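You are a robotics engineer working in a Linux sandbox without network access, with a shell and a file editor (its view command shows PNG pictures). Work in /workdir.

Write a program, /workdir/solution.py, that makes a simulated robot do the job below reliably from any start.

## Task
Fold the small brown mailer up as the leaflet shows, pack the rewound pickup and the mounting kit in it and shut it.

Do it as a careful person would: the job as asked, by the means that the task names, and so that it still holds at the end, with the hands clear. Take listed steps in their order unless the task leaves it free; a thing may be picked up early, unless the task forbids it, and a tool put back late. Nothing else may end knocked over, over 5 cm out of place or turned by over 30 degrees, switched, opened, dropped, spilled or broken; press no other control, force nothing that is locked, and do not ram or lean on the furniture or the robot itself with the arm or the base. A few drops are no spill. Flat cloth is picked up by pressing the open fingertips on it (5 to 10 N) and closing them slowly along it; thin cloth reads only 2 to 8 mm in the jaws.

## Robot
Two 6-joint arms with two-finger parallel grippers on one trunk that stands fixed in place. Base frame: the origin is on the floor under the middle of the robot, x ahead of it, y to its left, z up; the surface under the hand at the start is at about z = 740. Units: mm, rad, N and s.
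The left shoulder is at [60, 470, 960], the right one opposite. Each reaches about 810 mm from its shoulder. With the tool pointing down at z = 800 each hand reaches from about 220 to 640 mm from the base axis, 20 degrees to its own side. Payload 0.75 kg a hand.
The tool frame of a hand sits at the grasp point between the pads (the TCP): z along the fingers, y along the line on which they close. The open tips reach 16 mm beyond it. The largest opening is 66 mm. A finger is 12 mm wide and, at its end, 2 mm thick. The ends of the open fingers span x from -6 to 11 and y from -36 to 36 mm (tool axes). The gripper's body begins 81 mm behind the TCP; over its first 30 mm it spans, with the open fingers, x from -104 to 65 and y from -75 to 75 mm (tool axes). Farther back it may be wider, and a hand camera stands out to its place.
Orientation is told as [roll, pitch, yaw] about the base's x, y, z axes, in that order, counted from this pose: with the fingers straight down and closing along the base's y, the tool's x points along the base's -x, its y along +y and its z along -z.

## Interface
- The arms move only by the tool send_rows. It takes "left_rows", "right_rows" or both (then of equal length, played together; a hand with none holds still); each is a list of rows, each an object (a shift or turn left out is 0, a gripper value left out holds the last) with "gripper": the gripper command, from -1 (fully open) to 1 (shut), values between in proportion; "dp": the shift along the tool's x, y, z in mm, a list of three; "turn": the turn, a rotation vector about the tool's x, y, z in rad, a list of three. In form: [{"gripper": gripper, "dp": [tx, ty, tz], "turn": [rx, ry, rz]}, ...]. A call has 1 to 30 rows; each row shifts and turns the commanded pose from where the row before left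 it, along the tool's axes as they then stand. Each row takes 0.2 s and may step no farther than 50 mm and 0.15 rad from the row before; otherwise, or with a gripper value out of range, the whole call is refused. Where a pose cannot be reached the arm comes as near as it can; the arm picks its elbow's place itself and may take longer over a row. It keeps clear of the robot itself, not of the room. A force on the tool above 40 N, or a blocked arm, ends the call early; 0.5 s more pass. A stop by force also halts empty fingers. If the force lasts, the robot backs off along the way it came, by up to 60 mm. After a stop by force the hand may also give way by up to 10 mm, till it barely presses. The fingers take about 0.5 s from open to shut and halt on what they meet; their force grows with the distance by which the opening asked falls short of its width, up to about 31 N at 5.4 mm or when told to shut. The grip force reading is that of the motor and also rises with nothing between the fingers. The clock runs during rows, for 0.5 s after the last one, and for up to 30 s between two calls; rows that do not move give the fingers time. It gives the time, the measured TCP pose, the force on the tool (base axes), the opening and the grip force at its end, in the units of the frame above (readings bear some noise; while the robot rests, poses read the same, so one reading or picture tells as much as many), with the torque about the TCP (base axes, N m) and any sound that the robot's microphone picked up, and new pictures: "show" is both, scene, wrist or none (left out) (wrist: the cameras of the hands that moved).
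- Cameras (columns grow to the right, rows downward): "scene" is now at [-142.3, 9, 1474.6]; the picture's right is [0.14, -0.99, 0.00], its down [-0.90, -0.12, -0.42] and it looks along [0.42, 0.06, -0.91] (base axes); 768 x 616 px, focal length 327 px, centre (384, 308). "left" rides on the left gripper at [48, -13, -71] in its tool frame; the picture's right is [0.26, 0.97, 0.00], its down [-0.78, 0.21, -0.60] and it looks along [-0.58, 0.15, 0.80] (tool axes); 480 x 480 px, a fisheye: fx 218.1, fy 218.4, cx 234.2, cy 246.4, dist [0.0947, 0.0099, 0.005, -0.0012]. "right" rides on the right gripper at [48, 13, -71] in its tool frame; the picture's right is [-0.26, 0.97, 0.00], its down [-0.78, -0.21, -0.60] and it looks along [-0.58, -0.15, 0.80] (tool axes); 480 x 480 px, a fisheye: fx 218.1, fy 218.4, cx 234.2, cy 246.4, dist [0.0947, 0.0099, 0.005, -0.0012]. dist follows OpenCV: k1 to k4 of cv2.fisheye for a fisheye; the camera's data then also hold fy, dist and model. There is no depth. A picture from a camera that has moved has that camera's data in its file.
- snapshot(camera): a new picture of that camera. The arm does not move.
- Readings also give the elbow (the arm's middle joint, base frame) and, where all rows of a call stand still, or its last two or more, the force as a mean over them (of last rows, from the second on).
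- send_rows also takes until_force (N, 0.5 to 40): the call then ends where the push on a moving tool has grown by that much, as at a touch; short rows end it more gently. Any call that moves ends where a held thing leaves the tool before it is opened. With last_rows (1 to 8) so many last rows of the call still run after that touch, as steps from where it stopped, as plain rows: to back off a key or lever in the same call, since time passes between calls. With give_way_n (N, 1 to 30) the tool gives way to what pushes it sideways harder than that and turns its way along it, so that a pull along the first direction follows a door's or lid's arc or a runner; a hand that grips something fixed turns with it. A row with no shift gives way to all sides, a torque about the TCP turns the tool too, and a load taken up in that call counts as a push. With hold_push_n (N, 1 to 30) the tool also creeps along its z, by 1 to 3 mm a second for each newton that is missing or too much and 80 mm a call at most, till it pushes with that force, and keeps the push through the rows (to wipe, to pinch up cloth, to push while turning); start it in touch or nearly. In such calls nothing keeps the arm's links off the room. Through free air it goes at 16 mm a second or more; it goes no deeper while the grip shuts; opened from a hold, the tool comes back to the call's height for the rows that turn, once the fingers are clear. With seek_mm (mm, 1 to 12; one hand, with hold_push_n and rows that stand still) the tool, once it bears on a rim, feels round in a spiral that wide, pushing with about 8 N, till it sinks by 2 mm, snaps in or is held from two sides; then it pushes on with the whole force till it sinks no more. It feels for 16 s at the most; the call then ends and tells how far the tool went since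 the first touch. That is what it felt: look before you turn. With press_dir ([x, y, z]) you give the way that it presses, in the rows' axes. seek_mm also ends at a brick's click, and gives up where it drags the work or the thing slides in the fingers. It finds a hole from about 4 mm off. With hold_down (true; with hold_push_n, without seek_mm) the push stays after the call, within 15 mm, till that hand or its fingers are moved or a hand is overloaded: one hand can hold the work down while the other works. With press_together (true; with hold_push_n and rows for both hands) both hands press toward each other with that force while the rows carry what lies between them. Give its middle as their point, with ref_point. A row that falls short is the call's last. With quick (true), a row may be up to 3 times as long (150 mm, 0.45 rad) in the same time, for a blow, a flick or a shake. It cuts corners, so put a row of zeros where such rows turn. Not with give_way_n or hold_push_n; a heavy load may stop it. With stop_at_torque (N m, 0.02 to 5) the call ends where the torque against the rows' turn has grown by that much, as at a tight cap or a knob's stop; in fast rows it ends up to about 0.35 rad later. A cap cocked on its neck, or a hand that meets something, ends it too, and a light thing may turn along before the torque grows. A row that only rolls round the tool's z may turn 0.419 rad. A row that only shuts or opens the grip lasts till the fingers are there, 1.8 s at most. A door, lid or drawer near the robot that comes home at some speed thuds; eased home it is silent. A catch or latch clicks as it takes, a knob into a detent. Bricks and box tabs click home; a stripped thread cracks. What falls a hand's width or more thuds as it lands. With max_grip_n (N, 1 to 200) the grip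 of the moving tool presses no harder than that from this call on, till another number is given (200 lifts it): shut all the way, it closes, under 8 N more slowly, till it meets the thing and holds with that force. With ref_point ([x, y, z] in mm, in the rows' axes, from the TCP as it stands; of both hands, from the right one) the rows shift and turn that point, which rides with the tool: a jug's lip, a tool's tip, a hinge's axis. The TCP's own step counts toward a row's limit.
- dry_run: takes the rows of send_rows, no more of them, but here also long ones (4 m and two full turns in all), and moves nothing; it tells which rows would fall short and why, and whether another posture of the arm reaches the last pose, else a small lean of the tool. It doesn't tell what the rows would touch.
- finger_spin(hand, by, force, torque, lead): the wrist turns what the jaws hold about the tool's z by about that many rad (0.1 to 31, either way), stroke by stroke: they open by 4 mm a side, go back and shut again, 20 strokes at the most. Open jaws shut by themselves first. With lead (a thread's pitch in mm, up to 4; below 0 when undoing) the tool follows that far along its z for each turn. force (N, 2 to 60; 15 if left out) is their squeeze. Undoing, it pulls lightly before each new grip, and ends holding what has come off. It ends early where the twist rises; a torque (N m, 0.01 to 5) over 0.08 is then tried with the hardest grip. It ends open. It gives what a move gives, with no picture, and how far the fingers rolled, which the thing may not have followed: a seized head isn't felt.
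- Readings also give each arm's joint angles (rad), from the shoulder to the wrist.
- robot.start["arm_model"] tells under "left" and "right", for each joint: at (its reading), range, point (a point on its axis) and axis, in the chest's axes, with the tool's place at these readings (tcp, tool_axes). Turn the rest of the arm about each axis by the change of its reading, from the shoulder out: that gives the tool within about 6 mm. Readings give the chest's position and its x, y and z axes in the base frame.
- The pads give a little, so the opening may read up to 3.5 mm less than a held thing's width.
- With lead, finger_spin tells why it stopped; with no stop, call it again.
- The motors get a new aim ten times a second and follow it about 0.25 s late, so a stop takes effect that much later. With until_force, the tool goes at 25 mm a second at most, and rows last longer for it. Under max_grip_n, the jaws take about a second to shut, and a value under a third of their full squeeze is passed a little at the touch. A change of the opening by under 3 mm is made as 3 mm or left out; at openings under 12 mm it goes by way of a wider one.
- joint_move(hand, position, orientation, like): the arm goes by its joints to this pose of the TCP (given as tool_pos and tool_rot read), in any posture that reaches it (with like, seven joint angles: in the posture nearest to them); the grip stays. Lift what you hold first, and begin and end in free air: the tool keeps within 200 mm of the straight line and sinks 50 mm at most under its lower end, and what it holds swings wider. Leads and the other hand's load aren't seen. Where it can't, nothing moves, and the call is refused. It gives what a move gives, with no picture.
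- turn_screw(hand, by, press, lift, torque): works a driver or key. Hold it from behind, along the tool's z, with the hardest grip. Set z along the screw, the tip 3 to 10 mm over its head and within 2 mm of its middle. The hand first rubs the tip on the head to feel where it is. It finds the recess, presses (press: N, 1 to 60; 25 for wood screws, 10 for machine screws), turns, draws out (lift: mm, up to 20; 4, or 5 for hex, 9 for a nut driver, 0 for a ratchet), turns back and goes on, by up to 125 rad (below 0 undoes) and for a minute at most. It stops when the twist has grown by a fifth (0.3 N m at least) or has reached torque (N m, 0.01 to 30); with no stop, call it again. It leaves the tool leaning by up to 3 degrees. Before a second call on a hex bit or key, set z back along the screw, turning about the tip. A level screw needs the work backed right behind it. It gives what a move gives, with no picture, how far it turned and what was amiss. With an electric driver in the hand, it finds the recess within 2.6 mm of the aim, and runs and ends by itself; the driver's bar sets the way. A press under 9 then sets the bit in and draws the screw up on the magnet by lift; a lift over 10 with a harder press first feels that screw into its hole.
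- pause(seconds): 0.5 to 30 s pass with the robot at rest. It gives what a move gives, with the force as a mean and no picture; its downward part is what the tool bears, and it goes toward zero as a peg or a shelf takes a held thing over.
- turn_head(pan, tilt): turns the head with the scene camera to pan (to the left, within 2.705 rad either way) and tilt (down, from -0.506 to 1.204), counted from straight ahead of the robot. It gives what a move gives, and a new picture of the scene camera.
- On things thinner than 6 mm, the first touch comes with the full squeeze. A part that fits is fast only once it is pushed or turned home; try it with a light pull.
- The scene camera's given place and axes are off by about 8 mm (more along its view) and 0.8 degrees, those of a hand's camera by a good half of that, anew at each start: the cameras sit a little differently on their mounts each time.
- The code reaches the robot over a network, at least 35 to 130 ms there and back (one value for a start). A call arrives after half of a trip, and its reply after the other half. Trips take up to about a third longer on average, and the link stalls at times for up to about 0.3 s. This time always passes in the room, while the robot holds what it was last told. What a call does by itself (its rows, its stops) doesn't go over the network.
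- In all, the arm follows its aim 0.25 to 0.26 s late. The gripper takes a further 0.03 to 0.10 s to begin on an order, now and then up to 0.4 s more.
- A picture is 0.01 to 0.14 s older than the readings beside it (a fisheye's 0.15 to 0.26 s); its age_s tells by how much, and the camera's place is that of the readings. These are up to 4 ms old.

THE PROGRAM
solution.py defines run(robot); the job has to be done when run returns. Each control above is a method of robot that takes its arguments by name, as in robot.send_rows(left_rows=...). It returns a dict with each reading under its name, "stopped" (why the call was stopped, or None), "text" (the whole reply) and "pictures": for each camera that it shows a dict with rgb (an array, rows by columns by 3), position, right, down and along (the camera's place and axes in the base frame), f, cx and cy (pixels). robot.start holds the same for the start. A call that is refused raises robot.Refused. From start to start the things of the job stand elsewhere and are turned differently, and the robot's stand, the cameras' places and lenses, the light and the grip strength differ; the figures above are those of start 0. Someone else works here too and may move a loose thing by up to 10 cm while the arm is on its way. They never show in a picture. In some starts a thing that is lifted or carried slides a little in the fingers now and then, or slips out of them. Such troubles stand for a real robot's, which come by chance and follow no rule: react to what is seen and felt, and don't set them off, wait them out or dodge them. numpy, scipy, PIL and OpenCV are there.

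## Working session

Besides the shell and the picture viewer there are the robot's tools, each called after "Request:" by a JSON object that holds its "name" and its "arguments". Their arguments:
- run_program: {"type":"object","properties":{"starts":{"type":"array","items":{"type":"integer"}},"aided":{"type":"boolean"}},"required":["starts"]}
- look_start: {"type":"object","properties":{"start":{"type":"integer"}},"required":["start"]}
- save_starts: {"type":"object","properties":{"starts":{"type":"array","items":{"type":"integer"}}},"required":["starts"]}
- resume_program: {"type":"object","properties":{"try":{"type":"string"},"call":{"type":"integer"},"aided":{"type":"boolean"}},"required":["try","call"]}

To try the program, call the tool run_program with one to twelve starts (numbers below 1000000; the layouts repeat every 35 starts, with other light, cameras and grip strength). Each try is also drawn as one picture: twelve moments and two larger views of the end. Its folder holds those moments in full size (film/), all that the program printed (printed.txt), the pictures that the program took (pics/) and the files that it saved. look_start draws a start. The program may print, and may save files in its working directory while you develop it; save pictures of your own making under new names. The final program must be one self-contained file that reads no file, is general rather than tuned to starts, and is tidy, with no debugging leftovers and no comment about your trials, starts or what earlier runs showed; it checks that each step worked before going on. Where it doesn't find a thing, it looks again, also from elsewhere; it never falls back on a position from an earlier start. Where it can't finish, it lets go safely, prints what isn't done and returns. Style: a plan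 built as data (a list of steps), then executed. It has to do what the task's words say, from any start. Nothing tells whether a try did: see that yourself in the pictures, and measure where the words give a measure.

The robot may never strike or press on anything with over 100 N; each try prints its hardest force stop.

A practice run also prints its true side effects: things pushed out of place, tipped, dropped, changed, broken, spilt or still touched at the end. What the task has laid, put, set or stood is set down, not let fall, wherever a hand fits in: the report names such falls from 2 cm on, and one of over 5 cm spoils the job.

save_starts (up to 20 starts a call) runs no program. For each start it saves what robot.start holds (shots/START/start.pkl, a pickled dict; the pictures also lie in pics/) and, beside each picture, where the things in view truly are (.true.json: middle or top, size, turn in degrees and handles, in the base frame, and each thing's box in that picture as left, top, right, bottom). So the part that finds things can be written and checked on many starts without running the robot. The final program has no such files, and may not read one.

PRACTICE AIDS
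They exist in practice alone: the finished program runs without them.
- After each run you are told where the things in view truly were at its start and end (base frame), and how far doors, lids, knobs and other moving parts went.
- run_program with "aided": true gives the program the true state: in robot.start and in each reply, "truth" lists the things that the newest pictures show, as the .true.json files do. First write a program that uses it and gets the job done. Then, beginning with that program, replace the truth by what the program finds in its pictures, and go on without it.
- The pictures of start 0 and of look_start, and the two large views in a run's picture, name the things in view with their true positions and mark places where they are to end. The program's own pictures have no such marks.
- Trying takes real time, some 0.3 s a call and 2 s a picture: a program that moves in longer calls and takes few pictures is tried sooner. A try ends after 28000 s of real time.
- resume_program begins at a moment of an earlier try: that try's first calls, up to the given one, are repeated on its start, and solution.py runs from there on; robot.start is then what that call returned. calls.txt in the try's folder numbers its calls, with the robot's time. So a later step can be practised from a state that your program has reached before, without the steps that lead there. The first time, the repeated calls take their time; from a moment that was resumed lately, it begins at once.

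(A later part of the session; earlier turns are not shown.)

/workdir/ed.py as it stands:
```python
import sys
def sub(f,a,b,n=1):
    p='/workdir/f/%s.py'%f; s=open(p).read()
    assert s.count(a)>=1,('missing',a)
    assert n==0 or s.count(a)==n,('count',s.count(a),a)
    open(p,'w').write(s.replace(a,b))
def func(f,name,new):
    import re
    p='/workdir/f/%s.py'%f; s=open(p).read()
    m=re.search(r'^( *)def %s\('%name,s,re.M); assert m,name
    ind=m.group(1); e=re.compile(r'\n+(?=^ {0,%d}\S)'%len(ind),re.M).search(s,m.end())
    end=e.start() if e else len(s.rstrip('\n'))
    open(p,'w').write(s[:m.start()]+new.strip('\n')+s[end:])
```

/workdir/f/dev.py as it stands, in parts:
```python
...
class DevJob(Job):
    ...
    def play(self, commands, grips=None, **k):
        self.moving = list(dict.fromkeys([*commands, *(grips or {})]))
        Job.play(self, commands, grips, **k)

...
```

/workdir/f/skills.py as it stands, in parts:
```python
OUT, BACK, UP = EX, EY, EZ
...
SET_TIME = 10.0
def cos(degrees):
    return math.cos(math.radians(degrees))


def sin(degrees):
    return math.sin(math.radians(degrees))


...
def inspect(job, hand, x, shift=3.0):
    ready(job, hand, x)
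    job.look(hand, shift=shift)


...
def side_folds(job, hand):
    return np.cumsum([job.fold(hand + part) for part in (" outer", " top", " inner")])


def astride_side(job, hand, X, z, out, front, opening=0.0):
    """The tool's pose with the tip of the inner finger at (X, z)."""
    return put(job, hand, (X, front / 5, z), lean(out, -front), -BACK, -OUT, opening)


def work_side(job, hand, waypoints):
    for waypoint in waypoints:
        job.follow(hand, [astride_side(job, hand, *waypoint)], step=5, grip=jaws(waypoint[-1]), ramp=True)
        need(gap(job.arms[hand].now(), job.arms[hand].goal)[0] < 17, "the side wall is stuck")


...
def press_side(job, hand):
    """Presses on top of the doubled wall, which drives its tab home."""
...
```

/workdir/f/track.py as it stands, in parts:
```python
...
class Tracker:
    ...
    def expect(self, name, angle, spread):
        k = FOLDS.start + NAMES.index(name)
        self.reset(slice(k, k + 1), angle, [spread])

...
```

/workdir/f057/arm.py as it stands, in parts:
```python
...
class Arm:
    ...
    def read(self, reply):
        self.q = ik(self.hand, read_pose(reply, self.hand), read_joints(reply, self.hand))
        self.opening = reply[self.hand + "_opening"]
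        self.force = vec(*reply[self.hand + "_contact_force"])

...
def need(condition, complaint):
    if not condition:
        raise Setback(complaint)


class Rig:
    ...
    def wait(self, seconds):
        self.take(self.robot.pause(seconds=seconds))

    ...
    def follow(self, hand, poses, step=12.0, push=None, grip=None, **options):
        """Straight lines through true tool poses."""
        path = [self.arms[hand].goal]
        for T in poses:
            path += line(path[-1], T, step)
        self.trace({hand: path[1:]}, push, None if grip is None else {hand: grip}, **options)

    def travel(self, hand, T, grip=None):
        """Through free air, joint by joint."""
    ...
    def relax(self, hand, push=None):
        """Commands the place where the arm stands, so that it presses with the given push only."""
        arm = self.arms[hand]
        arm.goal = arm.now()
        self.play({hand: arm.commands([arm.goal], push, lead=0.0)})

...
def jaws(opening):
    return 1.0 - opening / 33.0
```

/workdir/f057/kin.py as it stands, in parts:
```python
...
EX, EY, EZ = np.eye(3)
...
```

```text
truly, at the start (base frame, mm): small brown mailer middle [394.0, 104.0, 741.0], turned -119.0 degrees; rewound pickup middle [429.0, -170.0, 756.0], turned -83.0 degrees; small brown mailer inside top [398.0, 102.0, 743.0], turned -119.0 degrees; mounting kit middle [510.0, -159.0, 756.0], turned -83.0 degrees; order board middle [473.0, -164.0, 744.0], turned -83.0 degrees; small brown mailer right back ear middle [415.0, -24.0, 741.0], turned to 0.0 degrees (shut 90.0, open 0.0); small brown mailer right inner wall middle [309.0, -52.0, 741.0], turned to -0.0 degrees (shut 90.0, open 0.0); small brown mailer right lid wing middle [490.0, -55.0, 741.0], turned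 to 0.0 degrees (shut 90.0, open 0.0); small brown mailer right wall top middle [324.0, -24.0, 741.0], turned to -0.0 degrees (shut 90.0, open 0.0); small brown mailer right outer wall middle [340.0, 5.0, 741.0], turned to -0.0 degrees (shut 90.0, open 0.0); small brown mailer front wall middle [323.0, 143.0, 741.0], turned to 0.0 degrees (shut 90.0, open 0.0); small brown mailer right front ear middle [275.0, 52.0, 741.0], turned to -0.0 degrees (shut 90.0, open 0.0); small brown mailer left front ear middle [373.0, 232.0, 741.0], turned to -0.0 degrees (shut 90.0, open 0.0); small brown mailer left outer wall middle [448.0, 203.0, 741.0], turned to -0.0 degrees (shut 90.0, open 0.0); small brown mailer back wall middle [465.0, 65.0, 741.0], turned to -0.0 degrees (shut 90.0, open 0.0); small brown mailer lid middle [535.0, 27.0, 741.0], turned to -0.0 degrees (shut 90.0, open 0.0)
truly, at the end (base frame, mm): small brown mailer left wall top middle [366.0, 135.0, 801.0], turned to 83.6 degrees (shut 90.0, open 0.0); small brown mailer left outer wall middle [366.0, 138.0, 771.0], turned to 89.6 degrees (shut 90.0, open 0.0); small brown mailer left inner wall middle [366.0, 131.0, 773.0], turned to 95.7 degrees (shut 90.0, open 0.0); order board middle [474.0, -161.0, 744.0], turned -84.0 degrees; red band t-shirt middle [727.0, -373.0, 777.0], its own corners (two of the hem, then the upper outer ends) [[786.0, -347.0, 741.0], [736.0, -394.0, 741.0], [622.0, -361.0, 745.0], [701.0, -332.0, 741.0]], the middle of its top edge [715.0, -359.0, 816.0], 16% lying open
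truly, parts that move: small brown mailer right back ear turns from 90 (shut) to 0 (open) degrees: 0 at the start, -21.8 to 148.9 on the way, 89.5 at the end; small brown mailer right inner wall turns from 90 (shut) to 0 (open) degrees: -0 at the start, -0 to 109.7 on the way, 95.8 at the end; small brown mailer right lid wing turns from 90 (shut) to 0 (open) degrees: 0 at the start, 0 to 146.5 on the way, 89 at the end; small brown mailer right wall top turns from 90 (shut) to 0 (open) degrees: -0 at the start, -0.5 to 98.1 on the way, 83.4 at the end; small brown mailer right outer wall turns from 90 (shut) to 0 (open) degrees: -0 at the start, -5 to 90.5 on the way, 89.6 at the end; small brown mailer front wall turns from 90 (shut) to 0 (open) degrees: 0 at the start, 0 to 146.3 on the way, 89.3 at the end; small brown mailer right front ear turns from 90 (shut) to 0 (open) degrees: -0 at the start, -27.1 to 139.8 on the way, 89.4 at the end; small brown mailer left front ear turns from 90 (shut) to 0 (open) degrees: -0 at the start, -38.9 to 143.4 on the way, 89.4 at the end

start 57: the program ran to its end; ended at 1091 s after 589 calls; force stops 0; side effects: none; picture: runs/059_start57/film.png
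truly, at the start (base frame, mm): small brown mailer middle [374.0, 113.0, 741.0], turned -72.0 degrees; rewound pickup middle [366.0, -168.0, 756.0], turned 143.0 degrees; small brown mailer inside top [377.0, 115.0, 743.0], turned -72.0 degrees; mounting kit middle [317.0, -233.0, 756.0], turned 143.0 degrees; small brown mailer front wall middle [297.0, 88.0, 741.0], turned to 0.0 degrees (shut 90.0, open 0.0); small brown mailer left front ear middle [266.0, 186.0, 741.0], turned to -0.0 degrees (shut 90.0, open 0.0); small brown mailer left outer wall middle [338.0, 221.0, 741.0], turned to -0.0 degrees (shut 90.0, open 0.0); small brown mailer left wall top middle [328.0, 252.0, 741.0], turned to -0.0 degrees (shut 90.0, open 0.0); small brown mailer back wall middle [451.0, 139.0, 741.0], turned to -0.0 degrees (shut 90.0, open 0.0); small brown mailer left back ear middle [417.0, 235.0, 741.0], turned to 0.0 degrees (shut 90.0, open 0.0); small brown mailer left inner wall middle [318.0, 282.0, 741.0], turned to -0.0 degrees (shut 90.0, open 0.0); small brown mailer right front ear middle [330.0, -9.0, 741.0], turned to -0.0 degrees (shut 90.0, open 0.0); small brown mailer right outer wall middle [409.0, 6.0, 741.0], turned to -0.0 degrees (shut 90.0, open 0.0); order board middle [340.0, -203.0, 744.0], turned 143.0 degrees; small brown mailer right back ear middle [481.0, 41.0, 741.0], turned to 0.0 degrees (shut 90.0, open 0.0); small brown mailer right wall top middle [419.0, -25.0, 741.0], turned to -0.0 degrees (shut 90.0, open 0.0)
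truly, at the end (base frame, mm): small brown mailer middle [361.0, 19.0, 741.0], turned -91.0 degrees; order board middle [345.0, -199.0, 744.0], turned 143.0 degrees; red band t-shirt middle [677.0, -373.0, 777.0], its own corners (two of the hem, then the upper outer ends) [[736.0, -347.0, 741.0], [686.0, -394.0, 741.0], [572.0, -361.0, 745.0], [651.0, -332.0, 741.0]], the middle of its top edge [665.0, -359.0, 816.0], 16% lying open; small brown mailer left wall top middle [362.0, 100.0, 801.0], turned to 83.7 degrees (shut 90.0, open 0.0); small brown mailer left outer wall middle [362.0, 103.0, 771.0], turned to 89.6 degrees (shut 90.0, open 0.0); small brown mailer left lid wing middle [358.0, 91.0, 795.0], turned to 90.9 degrees (shut 90.0, open 0.0); small brown mailer right wall top middle [360.0, -61.0, 801.0], turned to 85.5 degrees (shut 90.0, open 0.0)
truly, parts that move: small brown mailer front wall turns from 90 (shut) to 0 (open) degrees: 0 at the start, 0 to 146.9 on the way, 89.7 at the end; small brown mailer left front ear turns from 90 (shut) to 0 (open) degrees: -0 at the start, -38.9 to 142.6 on the way, 89.4 at the end; small brown mailer left outer wall turns from 90 (shut) to 0 (open) degrees: -0 at the start, -0.1 to 90.8 on the way, 89.6 at the end; small brown mailer left wall top turns from 90 (shut) to 0 (open) degrees: -0 at the start, -0.1 to 83.8 on the way, 83.7 at the end; small brown mailer back wall turns from 90 (shut) to 0 (open) degrees: -0 at the start, -0 to 146.3 on the way, 91 at the end; small brown mailer left back ear turns from 90 (shut) to 0 (open) degrees: 0 at the start, -38 to 143.9 on the way, 89.5 at the end; small brown mailer left inner wall turns from 90 (shut) to 0 (open) degrees: -0 at the start, -0 to 111.2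 on the way, 95.5 at the end; small brown mailer right front ear turns from 90 (shut) to 0 (open) degrees: -0 at the start, -29.7 to 140.9 on the way, 89.4 at the end

start 61: the program ran to its end; ended at 726 s after 421 calls; force stops 0; side effects: parcel goods was pushed out of place; picture: runs/059_start61/film.png
truly, at the start (base frame, mm): small brown mailer middle [479.0, 239.0, 741.0], turned -77.0 degrees; rewound pickup middle [455.0, -85.0, 756.0], turned 139.0 degrees; small brown mailer inside top [483.0, 240.0, 743.0], turned -77.0 degrees; mounting kit middle [402.0, -147.0, 756.0], turned 139.0 degrees; order board middle [426.0, -119.0, 744.0], turned 139.0 degrees; small brown mailer left front ear middle [378.0, 321.0, 741.0], turned to -0.0 degrees (shut 90.0, open 0.0); small brown mailer left outer wall middle [453.0, 349.0, 741.0], turned to -0.0 degrees (shut 90.0, open 0.0); small brown mailer left wall top middle [445.0, 381.0, 741.0], turned to -0.0 degrees (shut 90.0, open 0.0); small brown mailer right front ear middle [425.0, 121.0, 741.0], turned to -0.0 degrees (shut 90.0, open 0.0); small brown mailer left inner wall middle [438.0, 412.0, 741.0], turned to -0.0 degrees (shut 90.0, open 0.0); small brown mailer front wall middle [400.0, 221.0, 741.0], turned to 0.0 degrees (shut 90.0, open 0.0); small brown mailer left back ear middle [533.0, 357.0, 741.0], turned to 0.0 degrees (shut 90.0, open 0.0); small brown mailer right inner wall middle [519.0, 66.0, 741.0], turned to -0.0 degrees (shut 90.0, open 0.0); small brown mailer right wall top middle [512.0, 97.0, 741.0], turned to -0.0 degrees (shut 90.0, open 0.0); small brown mailer back wall middle [558.0, 258.0, 741.0], turned to -0.0 degrees (shut 90.0,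 open 0.0); small brown mailer right outer wall middle [504.0, 129.0, 741.0], turned to -0.0 degrees (shut 90.0, open 0.0)
truly, at the end (base frame, mm): small brown mailer middle [409.0, 24.0, 741.0], turned -94.0 degrees; rewound pickup middle [442.0, -304.0, 756.0], turned 135.0 degrees; small brown mailer inside top [413.0, 24.0, 743.0], turned -94.0 degrees; mounting kit middle [384.0, -363.0, 756.0], turned 135.0 degrees; small brown mailer right wall top middle [398.0, -121.0, 742.0], turned to 0.4 degrees (shut 90.0, open 0.0); small brown mailer right outer wall middle [401.0, -88.0, 742.0], turned to 0.0 degrees (shut 90.0, open 0.0); small brown mailer right front ear middle [343.0, -73.0, 769.0], turned to -11.2 degrees (shut 90.0, open 0.0); small brown mailer right back ear middle [459.0, -81.0, 769.0], turned to -11.3 degrees (shut 90.0, open 0.0); small brown mailer right lid wing middle [460.0, -73.0, 850.0], turned to 0.1 degrees (shut 90.0, open 0.0); small brown mailer right inner wall middle [396.0, -153.0, 742.0], turned to 0.0 degrees (shut 90.0, open 0.0); small brown mailer left lid wing middle [473.0, 114.0, 850.0], turned to 1.4 degrees (shut 90.0, open 0.0); small brown mailer left inner wall middle [416.0, 129.0, 803.0], turned to 64.7 degrees (shut 90.0, open 0.0); small brown mailer left wall top middle [418.0, 153.0, 784.0], turned to 40.3 degrees (shut 90.0, open 0.0); small brown mailer left front ear middle [383.0, 109.0, 771.0], turned to 84.5 degrees (shut 90.0, open 0.0); small brown mailer tuck flap middle [471.0, 20.0, 926.0], turned to 0.0 degrees (shut 90.0, open 0.0); small brown mailer lid middle [467.0, 20.0, 850.0], turned to 0.8 degrees (shut 90.0, open 0.0)
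truly, parts that move: small brown mailer left front ear turns from 90 (shut) to 0 (open) degrees: -0 at the start, -39.5 to 142.3 on the way, 84.5 at the end; small brown mailer left outer wall turns from 90 (shut) to 0 (open) degrees: -0 at the start, -0 to 90.6 on the way, 51.1 at the end; small brown mailer left wall top turns from 90 (shut) to 0 (open) degrees: -0 at the start, -0.1 to 70.4 on the way, 40.3 at the end; small brown mailer right front ear turns from 90 (shut) to 0 (open) degrees: -0 at the start, -24.8 to 1.4 on the way, -11.2 at the end; small brown mailer left inner wall turns from 90 (shut) to 0 (open) degrees: -0 at the start, -0 to 112.4 on the way, 64.7 at the end; small brown mailer front wall turns from 90 (shut) to 0 (open) degrees: 0 at the start, 0 to 146.4 on the way, 85.1 at the end; small brown mailer left back ear turns from 90 (shut) to 0 (open) degrees: 0 at the start, -37.8 to 148.7 on the way, 90.1 at the end; small brown mailer right inner wall turns from 90 (shut) to 0 (open) degrees: -0 at the start, -0 to -0 on the way, 0 at the end

start 62: the program ran to its end; ended at 754 s after 439 calls; force stops 0; side effects: parcel goods was pushed out of place; picture: runs/059_start62/film.png
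truly, at the start (base frame, mm): small brown mailer middle [404.0, 157.0, 741.0], turned -89.0 degrees; rewound pickup middle [426.0, -173.0, 756.0], turned -144.0 degrees; small brown mailer inside top [408.0, 157.0, 743.0], turned -89.0 degrees; mounting kit middle [474.0, -240.0, 756.0], turned -144.0 degrees; small brown mailer front wall middle [323.0, 155.0, 741.0], turned to 0.0 degrees (shut 90.0, open 0.0); small brown mailer left front ear middle [322.0, 257.0, 741.0], turned to -0.0 degrees (shut 90.0, open 0.0); small brown mailer left outer wall middle [401.0, 270.0, 741.0], turned to -0.0 degrees (shut 90.0, open 0.0); small brown mailer left wall top middle [400.0, 303.0, 741.0], turned to -0.0 degrees (shut 90.0, open 0.0); small brown mailer back wall middle [485.0, 159.0, 741.0], turned to -0.0 degrees (shut 90.0, open 0.0); small brown mailer left back ear middle [481.0, 261.0, 741.0], turned to 0.0 degrees (shut 90.0, open 0.0); small brown mailer left inner wall middle [399.0, 335.0, 741.0], turned to -0.0 degrees (shut 90.0, open 0.0); small brown mailer right front ear middle [327.0, 52.0, 741.0], turned to -0.0 degrees (shut 90.0, open 0.0); small brown mailer right outer wall middle [407.0, 44.0, 741.0], turned to -0.0 degrees (shut 90.0, open 0.0); small brown mailer right inner wall middle [409.0, -21.0, 741.0], turned to -0.0 degrees (shut 90.0, open 0.0); order board middle [452.0, -209.0, 744.0], turned -144.0 degrees; small brown mailer right wall top middle [408.0, 11.0, 741.0], turned to -0.0 degrees (shut 90.0, open 0.0)
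truly, at the end (base frame, mm): small brown mailer middle [408.0, 15.0, 741.0], turned -97.0 degrees; rewound pickup middle [375.0, -307.0, 756.0], turned -145.0 degrees; small brown mailer inside top [412.0, 15.0, 743.0], turned -97.0 degrees; mounting kit middle [423.0, -374.0, 756.0], turned -144.0 degrees; small brown mailer right wall top middle [391.0, -130.0, 742.0], turned to 0.4 degrees (shut 90.0, open 0.0); small brown mailer right outer wall middle [395.0, -97.0, 742.0], turned to 0.0 degrees (shut 90.0, open 0.0); small brown mailer right front ear middle [338.0, -79.0, 769.0], turned to -14.1 degrees (shut 90.0, open 0.0); small brown mailer right back ear middle [454.0, -93.0, 769.0], turned to -12.0 degrees (shut 90.0, open 0.0); small brown mailer right lid wing middle [456.0, -85.0, 850.0], turned to 0.1 degrees (shut 90.0, open 0.0); small brown mailer right inner wall middle [387.0, -162.0, 742.0], turned to 0.0 degrees (shut 90.0, open 0.0); small brown mailer left lid wing middle [476.0, 101.0, 850.0], turned to 1.4 degrees (shut 90.0, open 0.0); small brown mailer left inner wall middle [421.0, 130.0, 797.0], turned to 75.7 degrees (shut 90.0, open 0.0); small brown mailer left front ear middle [387.0, 100.0, 771.0], turned to 85.1 degrees (shut 90.0, open 0.0); small brown mailer left wall top middle [423.0, 150.0, 775.0], turned to 31.0 degrees (shut 90.0, open 0.0); small brown mailer tuck flap middle [471.0, 8.0, 926.0], turned to 0.0 degrees (shut 90.0, open 0.0); small brown mailer lid middle [466.0, 8.0, 850.0], turned to 0.9 degrees (shut 90.0, open 0.0)
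truly, parts that move: small brown mailer front wall turns from 90 (shut) to 0 (open) degrees: 0 at the start, 0 to 147 on the way, 86.8 at the end; small brown mailer left front ear turns from 90 (shut) to 0 (open) degrees: -0 at the start, -38.7 to 143.2 on the way, 85.1 at the end; small brown mailer left outer wall turns from 90 (shut) to 0 (open) degrees: -0 at the start, -0.1 to 90.5 on the way, 41.8 at the end; small brown mailer left wall top turns from 90 (shut) to 0 (open) degrees: -0 at the start, -0.1 to 59.1 on the way, 31 at the end; small brown mailer back wall turns from 90 (shut) to 0 (open) degrees: -0 at the start, -0 to 146.4 on the way, 85.6 at the end; small brown mailer left back ear turns from 90 (shut) to 0 (open) degrees: 0 at the start, -39.3 to 144.8 on the way, 89.1 at the end; small brown mailer left inner wall turns from 90 (shut) to 0 (open) degrees: -0 at the start, -0 to 125.9 on the way, 75.7 at the end; small brown mailer right front ear turns from 90 (shut) to 0 (open) degrees: -0 at the start, -30.1 to 1.4 on the way, -14.1 at the end

start 67: the program ran to its end; ended at 1177 s after 638 calls; force stops 1, the hardest at 41 N; side effects: none; picture: runs/059_start67/film.png
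truly, at the start (base frame, mm): small brown mailer middle [403.0, 312.0, 741.0], turned -108.0 degrees; rewound pickup middle [344.0, -105.0, 756.0], turned -3.0 degrees; small brown mailer inside top [407.0, 310.0, 743.0], turned -108.0 degrees; mounting kit middle [348.0, -23.0, 756.0], turned -3.0 degrees; small brown mailer left front ear middle [359.0, 434.0, 741.0], turned to -0.0 degrees (shut 90.0, open 0.0); small brown mailer left outer wall middle [438.0, 419.0, 741.0], turned to -0.0 degrees (shut 90.0, open 0.0); small brown mailer left wall top middle [449.0, 450.0, 741.0], turned to -0.0 degrees (shut 90.0, open 0.0); order board middle [346.0, -61.0, 744.0], turned -3.0 degrees; small brown mailer left inner wall middle [459.0, 480.0, 741.0], turned to -0.0 degrees (shut 90.0, open 0.0); small brown mailer front wall middle [326.0, 337.0, 741.0], turned to 0.0 degrees (shut 90.0, open 0.0); small brown mailer left back ear middle [511.0, 384.0, 741.0], turned to 0.0 degrees (shut 90.0, open 0.0); small brown mailer right inner wall middle [347.0, 143.0, 741.0], turned to -0.0 degrees (shut 90.0, open 0.0); small brown mailer back wall middle [480.0, 286.0, 741.0], turned to -0.0 degrees (shut 90.0, open 0.0); small brown mailer right wall top middle [357.0, 173.0, 741.0], turned to -0.0 degrees (shut 90.0, open 0.0); small brown mailer right outer wall middle [368.0, 204.0, 741.0], turned to -0.0 degrees (shut 90.0, open 0.0); small brown mailer right front ear middle [295.0, 239.0, 741.0], turned to -0.0 degrees (shut 90.0, open 0.0)
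truly, at the end (base frame, mm): small brown mailer left wall top middle [370.0, 235.0, 801.0], turned to 81.9 degrees (shut 90.0, open 0.0); small brown mailer left outer wall middle [370.0, 238.0, 771.0], turned to 89.6 degrees (shut 90.0, open 0.0); small brown mailer left inner wall middle [370.0, 231.0, 773.0], turned to 97.3 degrees (shut 90.0, open 0.0); small brown mailer lid middle [368.0, 155.0, 798.0], turned to 91.5 degrees (shut 90.0, open 0.0); small brown mailer front wall middle [316.0, 156.0, 771.0], turned to 89.3 degrees (shut 90.0, open 0.0); small brown mailer right wall top middle [366.0, 75.0, 801.0], turned to 85.3 degrees (shut 90.0, open 0.0); small brown mailer right lid wing middle [367.0, 83.0, 777.0], turned to 89.0 degrees (shut 90.0, open 0.0); small brown mailer right outer wall middle [366.0, 71.0, 771.0], turned to 89.5 degrees (shut 90.0, open 0.0)
truly, parts that move: small brown mailer left front ear turns from 90 (shut) to 0 (open) degrees: -0 at the start, -38.3 to 143.7 on the way, 89.4 at the end; small brown mailer left outer wall turns from 90 (shut) to 0 (open) degrees: -0 at the start, -0 to 90.5 on the way, 89.6 at the end; small brown mailer left wall top turns from 90 (shut) to 0 (open) degrees: -0 at the start, -0.2 to 95.6 on the way, 81.9 at the end; small brown mailer left inner wall turns from 90 (shut) to 0 (open) degrees: -0 at the start, -0 to 110.1 on the way, 97.3 at the end; small brown mailer front wall turns from 90 (shut) to 0 (open) degrees: 0 at the start, 0 to 146.8 on the way, 89.3 at the end; small brown mailer left back ear turns from 90 (shut) to 0 (open) degrees: 0 at the start, -38.6 to 145.4 on the way, 89.5 at the end; small brown mailer right inner wall turns from 90 (shut) to 0 (open) degrees: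 -0 at the start, -0 to 109 on the way, 93.9 at the end; small brown mailer back wall turns from 90 (shut) to 0 (open) degrees: -0 at the start, -0 to 146.4 on the way, 91.1 at the end
```

```bash
cd /workdir && for s in 36 38 40 44 46 53 57 61 62 67; do echo == $s; grep -E '^(XX|!!|-- END)' runs/059_start$s/out.txt | cut -c1-150; done
```

```text
== 36
XX 389 the side wall is stuck
XX 431 the side wall is stuck
XX GAVE UP
== 38
XX 382 the side wall is stuck
XX 425 the side wall is stuck
XX GAVE UP
== 40
XX 382 the side wall is stuck
!! 451 work_side:2 stopped in row 2 (left hand): the force on the tool passed its limit at 40 N (the readings are from after the stop); the []
XX 451 a move was stopped: stopped in row 2 (left hand): the force on the tool passed its limit at 40 N (the readings are from after the stop); the co
XX GAVE UP
== 44
XX 123 the mailer didn't go where it should
XX 182 the mailer didn't go where it should
XX GAVE UP
== 46
XX 394 the side wall is stuck
XX 436 the side wall is stuck
XX GAVE UP
== 53
!! 371 seat_side:9  ['heard: click']
!! 455 seat_side:9  ['heard: click']
-- END 625 t 1157.4 kit -22 6 11 0 kup 25 5 11 0
== 57
!! 335 press_side:4  ['heard: click']
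!! 421 seat_side:9  ['heard: click']
!! 559 shut_lid:29 stopped in row 4 (left hand): the held thing left the tool; the commanded pose is now the measured one []
XX 559 a move was stopped: stopped in row 4 (left hand): the held thing left the tool; the commanded pose is now the measured one
-- END 589 t 1090.5 kit -21 4 11 0 kup 24 6 11 0
== 61
XX 355 the side wall is stuck
XX 411 the side wall is stuck
XX GAVE UP
== 62
XX 347 the side wall is stuck
XX 429 the side wall is stuck
XX GAVE UP
== 67
!! 367 seat_side:9  ['heard: click']
!! 451 seat_side:9  ['heard: click']
!! 614 slide:5 stopped in row 3 (right hand): the force on the tool passed its limit at 41 N (the readings are from after the stop); th []
XX 614 a move was stopped: stopped in row 3 (right hand): the force on the tool passed its limit at 41 N (the readings are from after the stop); the c
-- END 638 t 1177.1 kit -22 6 11 0 kup 25 4 11 0
```

```bash
cd /workdir && for s in 36 61 53; do echo == $s; sed -n '/^-- 15/,/^-- 17/p' runs/059_start$s/out.txt | grep -A14 -m1 'scoop:2[0-9] .* at' | cut -c1-130; grep -A3 -m1 'seat_side' runs/059_start$s/out.txt | cut -c1-130; done
```

```text
== 36
  363 scoop:21 l at -144 -26 86 err -1 0 -1 F -2 -1 -8 op 42 | li=37 | 392 10 -91 
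  364 ready:5 l at -196 -15 118 err -1 0 -2 F 7 12 -3 op 42 | | 392 10 -91 
L 367 scoop:23 sl share 0.89 off -1.1 -0.8 0.1°
-- 16 roll and lock the left side from call 367 t 648.8
  368 roll_side:15 l at -234 -1 49 err -0 -0 -3 F 2 4 5 op 0 | | 392 10 -91 
  369 roll_side:16 l at -204 -1 10 err 0 0 -1 F -4 -10 6 op 0 | | 392 10 -91 
  370 roll_side:17 l at -122 -0 60 err -2 1 -3 F -3 -0 -7 op 0 | li=42 lo=54 | 392 10 -91 
  371 work_side:2 l at -104 0 67 err -1 1 -1 F -10 -12 4 op 14 | front=85 lbe=88 lfe=87 lo=78 | 392 10 -91 
  372 work_side:2 l at -93 1 67 err 1 1 0 F -7 -4 -4 op 28 | lbe=90 lfe=90 lo=90 lt=6 | 392 10 -91 
  373 work_side:2 l at -85 3 65 err 0 3 2 F -13 -10 8 op 28 | lbe=100 lfe=98 li=66 lt=21 | 392 10 -91 
  374 work_side:2 l at -78 4 60 err 3 3 4 F -10 -8 9 op 25 | lbe=93 lfe=93 li=76 lt=35 | 392 10 -91 
  375 work_side:2 l at -76 3 51 err 4 2 2 F -9 -8 6 op 23 | lbe=89 lfe=89 li=91 lo=86 lt=45 | 392 10 -91 
  376 work_side:2 l at -76 4 44 err 4 1 2 F -9 -7 5 op 23 | li=104 | 392 10 -91 
  377 work_side:2 l at -75 4 25 err 3 -0 1 F -11 -7 5 op 23 | li=121 lo=90 | 392 10 -91 
  378 seat_side:4 | lt=41 | 392 10 -91 
  378 seat_side:4 | lt=41 | 392 10 -91 
  379 seat_side:6 l at -80 4 24 err 0 -2 -4 F 17 9 -5 op 8 | lt=58 | 391 11 -90 
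  380 seat_side:8 l at -88 6 24 err -5 3 -4 F -5 -10 5 op 26 | | 392 15 -91 
  381 seat_side:9 l at -87 8 8 err -4 4 1 F 1 -6 10 op 25 | | 392 15 -91 
== 61
  329 scoop:21 l at -142 -22 85 err -0 2 -2 F -1 -1 -9 op 42 | li=33 lt=2 | 405 8 -91 
  330 ready:5 l at -194 -10 119 err 1 2 -1 F 9 15 -3 op 42 | | 405 8 -91 
L 333 scoop:23 sl share 0.90 off -0.2 0.3 0.2°
-- 16 roll and lock the left side from call 333 t 571.1
  334 roll_side:15 l at -234 2 50 err 0 2 -1 F 0 4 5 op 0 | | 405 8 -91 
  335 roll_side:16 l at -203 1 11 err 1 1 1 F -5 -11 7 op 0 | | 405 8 -91 
  336 roll_side:17 l at -120 3 61 err -0 3 -2 F -4 0 -8 op 0 | li=37 lo=56 lt=6 | 405 8 -91 
  337 work_side:2 l at -102 2 68 err 0 2 0 F -9 -10 4 op 14 | lfe=88 lo=77 | 405 8 -91 
  338 work_side:2 l at -93 2 67 err -0 1 -0 F -4 -2 -7 op 28 | lo=90 | 405 8 -91 
  339 work_side:2 l at -87 6 66 err -3 4 3 F -15 -12 8 op 27 | lbe=93 lfe=93 li=54 lt=17 | 405 8 -91 
  340 work_side:2 l at -78 7 62 err 2 5 6 F -13 -10 8 op 24 | li=61 lt=41 | 405 8 -91 
  341 work_side:2 l at -77 6 53 err 3 3 4 F -7 -3 7 op 24 | lbe=88 lfe=89 li=69 lo=84 lt=60 | 405 8 -91 
  342 work_side:2 l at -75 6 47 err 4 2 5 F -12 -10 5 op 24 | li=76 lt=65 | 405 8 -91 
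  343 work_side:2 l at -73 6 27 err 5 1 3 F -12 -9 5 op 24 | li=90 lo=88 lt=70 | 405 8 -91 
  345 seat_side:6 l at -79 6 26 err 0 0 -5 F 10 8 -6 op 8 | li=112 | 405 8 -91 
  345 seat_side:6 l at -79 6 26 err 0 0 -5 F 10 8 -6 op 8 | li=112 | 405 8 -91 
  346 seat_side:8 l at -87 9 26 err -7 3 -4 F -9 -10 4 op 26 | lt=68 | 405 15 -91 
  347 seat_side:9 l at -86 10 7 err -6 5 -0 F -9 -10 10 op 25 | | 406 15 -91 
  348 seat_side:10 l at -70 5 78 err 2 -0 -2 F -2 -0 -9 op 23 | lfe=85 li=65 lo=58 lt=41 | 406 15 -91 
== 53
  353 scoop:21 l at -141 -24 87 err -0 2 -0 F -0 -3 -9 op 42 | li=33 lt=0 | 399 10 -92 
  354 ready:5 l at -193 -13 120 err 0 2 -0 F 8 15 -4 op 42 | | 399 10 -92 
L 357 scoop:23 sl share 0.89 off -0.1 -0.8 0.4°
-- 16 roll and lock the left side from call 357 t 621.3
  358 roll_side:15 l at -234 -1 49 err 1 1 0 F 0 4 5 op 0 | | 398 10 -92 
  359 roll_side:16 l at -205 -0 10 err -0 2 1 F -5 -11 7 op 0 | | 398 10 -92 
  360 roll_side:17 l at -120 1 62 err -1 2 -1 F -4 -2 -8 op 0 | li=41 lo=55 lt=5 | 398 10 -92 
  361 work_side:2 l at -103 1 69 err -0 2 1 F -10 -13 4 op 14 | lo=77 | 398 10 -92 
  362 work_side:2 l at -94 1 68 err -0 1 2 F -3 0 -6 op 28 | lbe=89 lfe=89 lo=89 | 398 10 -92 
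  363 work_side:2 l at -87 3 67 err -2 2 3 F -15 -14 8 op 27 | li=57 lt=15 | 398 10 -92 
  364 work_side:2 l at -77 5 62 err 3 4 6 F -7 -4 8 op 24 | li=60 lt=40 | 398 10 -92 
  365 work_side:2 l at -77 5 56 err 3 3 7 F -2 -1 9 op 25 | li=65 lt=60 | 398 10 -92 
  366 work_side:2 l at -75 5 47 err 4 2 5 F -11 -9 6 op 25 | lt=77 | 398 10 -92 
  367 work_side:2 l at -75 5 27 err 3 1 3 F -13 -8 4 op 25 | lt=94 | 398 10 -92 
  369 seat_side:6 l at -79 6 31 err 0 0 -1 F 13 8 -9 op 9 | li=110 lt=70 | 398 11 -91 1
  369 seat_side:6 l at -79 6 31 err 0 0 -1 F 13 8 -9 op 9 | li=110 lt=70 | 398 11 -91 1
  370 seat_side:8 l at -87 7 29 err -5 3 -2 F -5 -9 3 op 26 | li=103 lt=77 | 399 15 -92 
!! 371 seat_side:9  ['heard: click']
  371 seat_side:9 l at -86 10 9 err -4 6 2 F 2 -4 8 op 25 | li=98 lt=83 | 399 15 -92 
```

```bash
cd /workdir && cp -r f f059 && python3 - <<'E'
exec(open('/workdir/ed.py').read())
func('skills','seat_side','''
def crease_top(job, hand):
    """Raises the side with the shut fingers and presses their back on it, which sets the upper of its two folds."""
    P = lambda X, z, out: astride_side(job, hand, X, z, out, 0)
    outer, top, inner = side_folds(job, hand)
    X = 89.2 + 59.1 * cos(outer) + 6.7 * cos(top) + 59 * cos(inner)
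    z = max(59.1 * sin(outer) + 6.7 * sin(top) + 59 * sin(inner) - 23.5, 8)
    job.travel(hand, P(X + 30, z + 40, 40), grip=1)
    job.follow(hand, [P(X, z, 40)])
    job.follow(hand, [P(185, 13, 43), P(152, 19, 47), P(141, 42, 47), P(119, 62, 47)], step=7)
    work_side(job, hand, [(X, z, out, 0, 0) for X, z, out in ((100, 68, 50), (84, 72, 56), (76, 68, 58), (68, 62, 58), (64, 58, 58))])
    job.relax(hand, -EZ * 14)
    job.wait(SET_TIME)
    job.follow(hand, [P(75, 72, 56), P(125, 80, 45)], step=8)


def seat_side(job, hand):
    """Takes the side between the jaws, stands it up and closes it, which brings its tab to the slot."""
    P = lambda *waypoint: astride_side(job, hand, *waypoint)
    clicks = job.clicks
    job.follow(hand, [P(112, 95, 35, 0, 40)], grip=jaws(40))
    work_side(job, hand, [(90, 52, 35, 0, 40), (75, 64, 35, 3, 40), (62, 68, 32, 6, 38), (57, 62, 24, 10, 32),
                          (62, 52, 14, 14, 26), (65, 40, 8, 20, 24), (65, 24, 0, 26, 24), (66, 14, -3, 26, 22),
                          (70, 13, -3, 26, 17), (73, 12, -3, 26, 12)])
    if job.clicks == clicks:
        job.follow(hand, [P(74, 10, -3, 26, 7)], step=1, grip=jaws(7), ramp=True, rest=3)
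    job.play({}, {hand: jaws(24)}, rest=1)
    job.follow(hand, [P(67, 14, 0, 26, 24), P(67, 80, 0, 26, 24)], step=10)
''')
func('skills','roll_side','''
def roll_side(job, hand):
    """Raises a side, rolls it over the ears and locks it."""
    parts = [hand + part for part in (" outer", " top", " inner")]
    clicks = job.clicks
    crease_top(job, hand)
    seat_side(job, hand)
    if job.clicks == clicks:
        press_side(job, hand)
    need(job.clicks > clicks, "the side's tab didn't click into its slot")
    for name, angle in zip(parts + [hand + " back ear", hand + " front ear"], (90, 83, 96, 90, 90)):
        job.expect(name, angle, 1)
    inspect(job, hand, -BACK, shift=5)
''')
E
./mk -r 059_start36 16 -r 059_start62 16 -a 1 -s 17
```

```text
resume 059_start36 367
resume 059_start62 325
```

Request:
{"name": "resume_program", "arguments": {"try": "059_start36", "call": 367, "aided": true}}

```text
start 36: the program ran to its end; ended at 706 s after 35 calls; force stops 0; side effects: parcel goods was pushed out of place; picture: runs/060_start36/film.png
truly, at the start (base frame, mm): small brown mailer middle [354.0, 240.0, 741.0], turned -105.0 degrees; rewound pickup middle [405.0, -15.0, 756.0], turned 164.0 degrees; small brown mailer inside top [358.0, 239.0, 743.0], turned -105.0 degrees; mounting kit middle [383.0, -94.0, 756.0], turned 164.0 degrees; order board middle [393.0, -57.0, 744.0], turned 164.0 degrees; small brown mailer right inner wall middle [308.0, 68.0, 741.0], turned to -0.0 degrees (shut 90.0, open 0.0); small brown mailer right wall top middle [316.0, 99.0, 741.0], turned to -0.0 degrees (shut 90.0, open 0.0); small brown mailer right back ear middle [404.0, 121.0, 741.0], turned to 0.0 degrees (shut 90.0, open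 0.0); small brown mailer right outer wall middle [325.0, 131.0, 741.0], turned to -0.0 degrees (shut 90.0, open 0.0); small brown mailer right lid wing middle [485.0, 108.0, 741.0], turned to 0.0 degrees (shut 90.0, open 0.0); small brown mailer right front ear middle [251.0, 162.0, 741.0], turned to -0.0 degrees (shut 90.0, open 0.0); small brown mailer left inner wall middle [400.0, 412.0, 741.0], turned to -0.0 degrees (shut 90.0, open 0.0); small brown mailer left wall top middle [391.0, 381.0, 741.0], turned to -0.0 degrees (shut 90.0, open 0.0); small brown mailer left outer wall middle [383.0, 349.0, 741.0], turned to -0.0 degrees (shut 90.0, open 0.0); small brown mailer left back ear middle [457.0, 318.0, 741.0], turned to 0.0 degrees (shut 90.0, open 0.0); small brown mailer left front ear middle [303.0, 359.0, 741.0], turned to -0.0 degrees (shut 90.0, open 0.0)
truly, at the end (base frame, mm): small brown mailer middle [396.0, 9.0, 741.0], turned -91.0 degrees; rewound pickup middle [396.0, -298.0, 756.0], turned 156.0 degrees; small brown mailer inside top [400.0, 9.0, 743.0], turned -91.0 degrees; mounting kit middle [362.0, -378.0, 756.0], turned 162.0 degrees; small brown mailer right lid wing middle [448.0, -85.0, 851.0], turned to 0.0 degrees (shut 90.0, open 0.0); small brown mailer left wall top middle [396.0, 89.0, 801.0], turned to 81.1 degrees (shut 90.0, open 0.0); small brown mailer right back ear middle [452.0, -93.0, 769.0], turned to -13.1 degrees (shut 90.0, open 0.0); small brown mailer right outer wall middle [394.0, -104.0, 742.0], turned to 0.0 degrees (shut 90.0, open 0.0); small brown mailer right front ear middle [337.0, -92.0, 769.0], turned to -13.6 degrees (shut 90.0, open 0.0); small brown mailer right wall top middle [394.0, -137.0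, 742.0], turned to 0.8 degrees (shut 90.0, open 0.0); small brown mailer left front ear middle [367.0, 90.0, 770.0], turned to 89.4 degrees (shut 90.0, open 0.0); small brown mailer left inner wall middle [396.0, 86.0, 773.0], turned to 98.1 degrees (shut 90.0, open 0.0); small brown mailer left lid wing middle [450.0, 102.0, 851.0], turned to 1.4 degrees (shut 90.0, open 0.0); small brown mailer left outer wall middle [396.0, 93.0, 771.0], turned to 89.6 degrees (shut 90.0, open 0.0); small brown mailer right inner wall middle [394.0, -169.0, 742.0], turned to 0.1 degrees (shut 90.0, open 0.0); small brown mailer left back ear middle [426.0, 89.0, 770.0], turned to 89.4 degrees (shut 90.0, open 0.0)
truly, parts that move: small brown mailer right inner wall turns from 90 (shut) to 0 (open) degrees: -0 at the start, -0 to 0.1 on the way, 0.1 at the end; small brown mailer right wall top turns from 90 (shut) to 0 (open) degrees: -0 at the start, -0 to 5.2 on the way, 0.8 at the end; small brown mailer right back ear turns from 90 (shut) to 0 (open) degrees: 0 at the start, -28.5 to 1 on the way, -13.1 at the end; small brown mailer right outer wall turns from 90 (shut) to 0 (open) degrees: -0 at the start, -6.6 to 0.1 on the way, 0 at the end; small brown mailer right lid wing turns from 90 (shut) to 0 (open) degrees: 0 at the start, 0 to 0.1 on the way, 0 at the end; small brown mailer right front ear turns from 90 (shut) to 0 (open) degrees: -0 at the start, -29.4 to 1.4 on the way, -13.6 at the end; small brown mailer left inner wall turns from 90 (shut) to 0 (open) degrees: -0 at the start, -0 to 99.3 on the way, 98.1 at the end; small brown mailer left wall top turns from 90 (shut) to 0 (open) degrees: -0 at the start, -0.1 to 94.6 on the way, 81.1 at the end
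```

```bash
cd /workdir; cat runs/060_start36/out.txt | cut -c1-130
```

```text
-- 16 roll and lock the left side from call 370 t 650.4
  371 crease_top:6 l at -235 -2 49 err -1 -1 -3 F 1 4 5 op 0 | | 392 10 -91 
  372 crease_top:7 l at -204 -2 10 err 0 -1 -2 F -4 -10 7 op 0 | | 392 10 -91 
  373 crease_top:8 l at -122 -1 58 err -2 -0 -4 F -4 -2 -7 op 0 | li=40 lo=55 | 392 10 -91 
  374 work_side:2 l at -100 -1 66 err 1 -0 -2 F -6 -10 6 op 0 | front=85 lfe=87 lo=76 | 392 10 -91 
  375 work_side:2 l at -86 -1 71 err -1 0 -1 F -6 -9 6 op 0 | lbe=89 lo=87 | 392 10 -91 
  376 work_side:2 l at -80 1 70 err -2 1 2 F -13 -13 11 op 0 | lbe=106 lfe=103 lo=91 lt=11 | 392 10 -91 
  377 work_side:2 l at -68 0 67 err 2 4 5 F -7 -8 8 op 0 | lbe=96 lfe=95 li=50 lt=50 | 394 9 -91 
  378 work_side:2 l at -66 -0 64 err 0 3 6 F -11 -13 13 op 0 | lbe=100 lfe=98 li=46 lt=61 | 394 9 -91 
  379 crease_top:10 l at -66 -0 63 err 0 -0 -1 F -2 -5 15 op 0 | li=38 lt=72 | 394 9 -91 
  380 crease_top:11 | lbe=90 lfe=90 lt=93 | 394 9 -91 
  381 crease_top:12 l at -128 -3 78 err -0 1 -2 F 5 11 -8 op 0 | lbe=85 lfe=85 lo=50 lt=54 | 394 9 -91 
  382 seat_side:4 l at -130 -5 82 err 1 -1 -1 F -2 -1 -7 op 40 | | 394 9 -91 
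  383 work_side:2 l at -104 -3 49 err 4 0 8 F -13 -16 18 op 40 | lbe=111 lfe=111 lo=58 lt=76 | 394 9 -91 
  384 work_side:2 l at -94 -3 51 err -0 -0 -1 F -1 2 -7 op 40 | lbe=93 lfe=92 li=42 lo=62 lt=73 | 394 9 -91 
  385 work_side:2 l at -80 -3 55 err 0 -1 -2 F -3 -1 -6 op 37 | lbe=87 lfe=87 lo=76 lt=63 | 394 9 -91 
  386 work_side:2 l at -76 -2 54 err -2 -1 -2 F -10 -9 6 op 30 | li=46 lo=85 lt=67 | 394 9 -91 
  387 work_side:2 l at -75 -1 48 err 2 -0 -1 F -11 -10 3 op 26 | li=52 lt=82 | 394 9 -91 
  388 work_side:2 l at -76 -0 39 err 3 -1 1 F -8 -7 4 op 23 | li=65 lo=88 lt=89 | 394 9 -91 
  389 work_side:2 l at -74 0 26 err 5 -1 2 F -10 -8 4 op 23 | lt=95 | 394 9 -91 
  390 work_side:2 l at -73 2 21 err 7 0 7 F -14 -12 12 op 23 | lbe=90 lfe=90 li=73 lt=89 | 394 9 -91 
  391 work_side:2 l at -75 2 21 err 7 2 7 F 7 2 16 op 18 | li=93 lt=76 | 394 8 -92 
!! 392 work_side:2 stopped in row 1 (left hand): the held thing left the tool; the commanded pose is now the measured one ['heard:
  392 work_side:2 l at -81 0 11 err 3 0 -1 F -6 -4 -1 op 13 | front=88 li=99 lt=81 | 394 7 -92 
XX 392 a move was stopped: stopped in row 1 (left hand): the held thing left the tool; the commanded pose is now the measured one
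  397 stand_down:8 l at -81 1 12 err -0 1 1 F -4 -4 -7 op 13 | | 394 7 -92 
  398 stand_down:9 l at -80 2 13 err 2 2 2 F 4 2 -7 op 20 | | 394 7 -92 
  399 stand_down:10 l at -73 -29 105 err 4 3 12 F 13 9 -4 op 20 | | 394 7 -92 
  401 let_go:15 r at 109 5 73 err -4 5 10 F -8 11 -8 op 30 | | 396 8 -91 
XX GAVE UP
```

```bash
cd /workdir; ls; wc -l f/*.py; cat mk
```

```text
__pycache__
an1.py
an2.py
an3.py
an4.py
an5.py
dev.py
dry
ed.py
f
f057
f059
fd.py
feas.py
fits.pkl
fits2.pkl
flatfit.py
geo.py
mk
o
pics
pics.py
runs
sc.py
shots
side.py
solution.py
src
start0
t1.py
t2.py
tr.py
v
  227 f/arm.py
   26 f/body.py
   44 f/cam.py
  158 f/dev.py
   99 f/job.py
  119 f/kin.py
   37 f/model.py
   71 f/plan.py
  780 f/skills.py
  300 f/track.py
 1861 total
#!/usr/bin/env python3
"""mk [final] [-r RUN_startN STEP]... [-s STOP] [-a ATTEMPTS]: builds solution.py from f/; -r embeds the state before that step and prints the call for resume_program"""
import sys, pickle, glob, base64, py_compile
a = sys.argv[1:]; states = []
opt = lambda k, d: int(a[a.index(k) + 1]) if k in a else d
for i in range(len(a)):
    if a[i] == '-r':
        run = sorted(glob.glob('/workdir/runs/' + a[i + 1]))[0]
        d = [d for d in pickle.load(open(run + '/log.pkl', 'rb')) if d['kind'] == 'state' and d['step'] == int(a[i + 2])][-1]
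        states.append(base64.b64encode(d['state'])); print('resume', run.split('/')[-1], d['call'])
s = ''.join(open('/workdir/f/%s.py' % f).read() for f in 'kin cam model body arm track job skills plan'.split())
if 'final' not in a:
    s += open('/workdir/f/dev.py').read() + '\nSTATE = %r\nSTOP, ATTEMPTS = %d, %d\n' % (states, opt('-s', 99), opt('-a', 3))
open('/workdir/solution.py', 'w').write(s); py_compile.compile('/workdir/solution.py', doraise=True)
```

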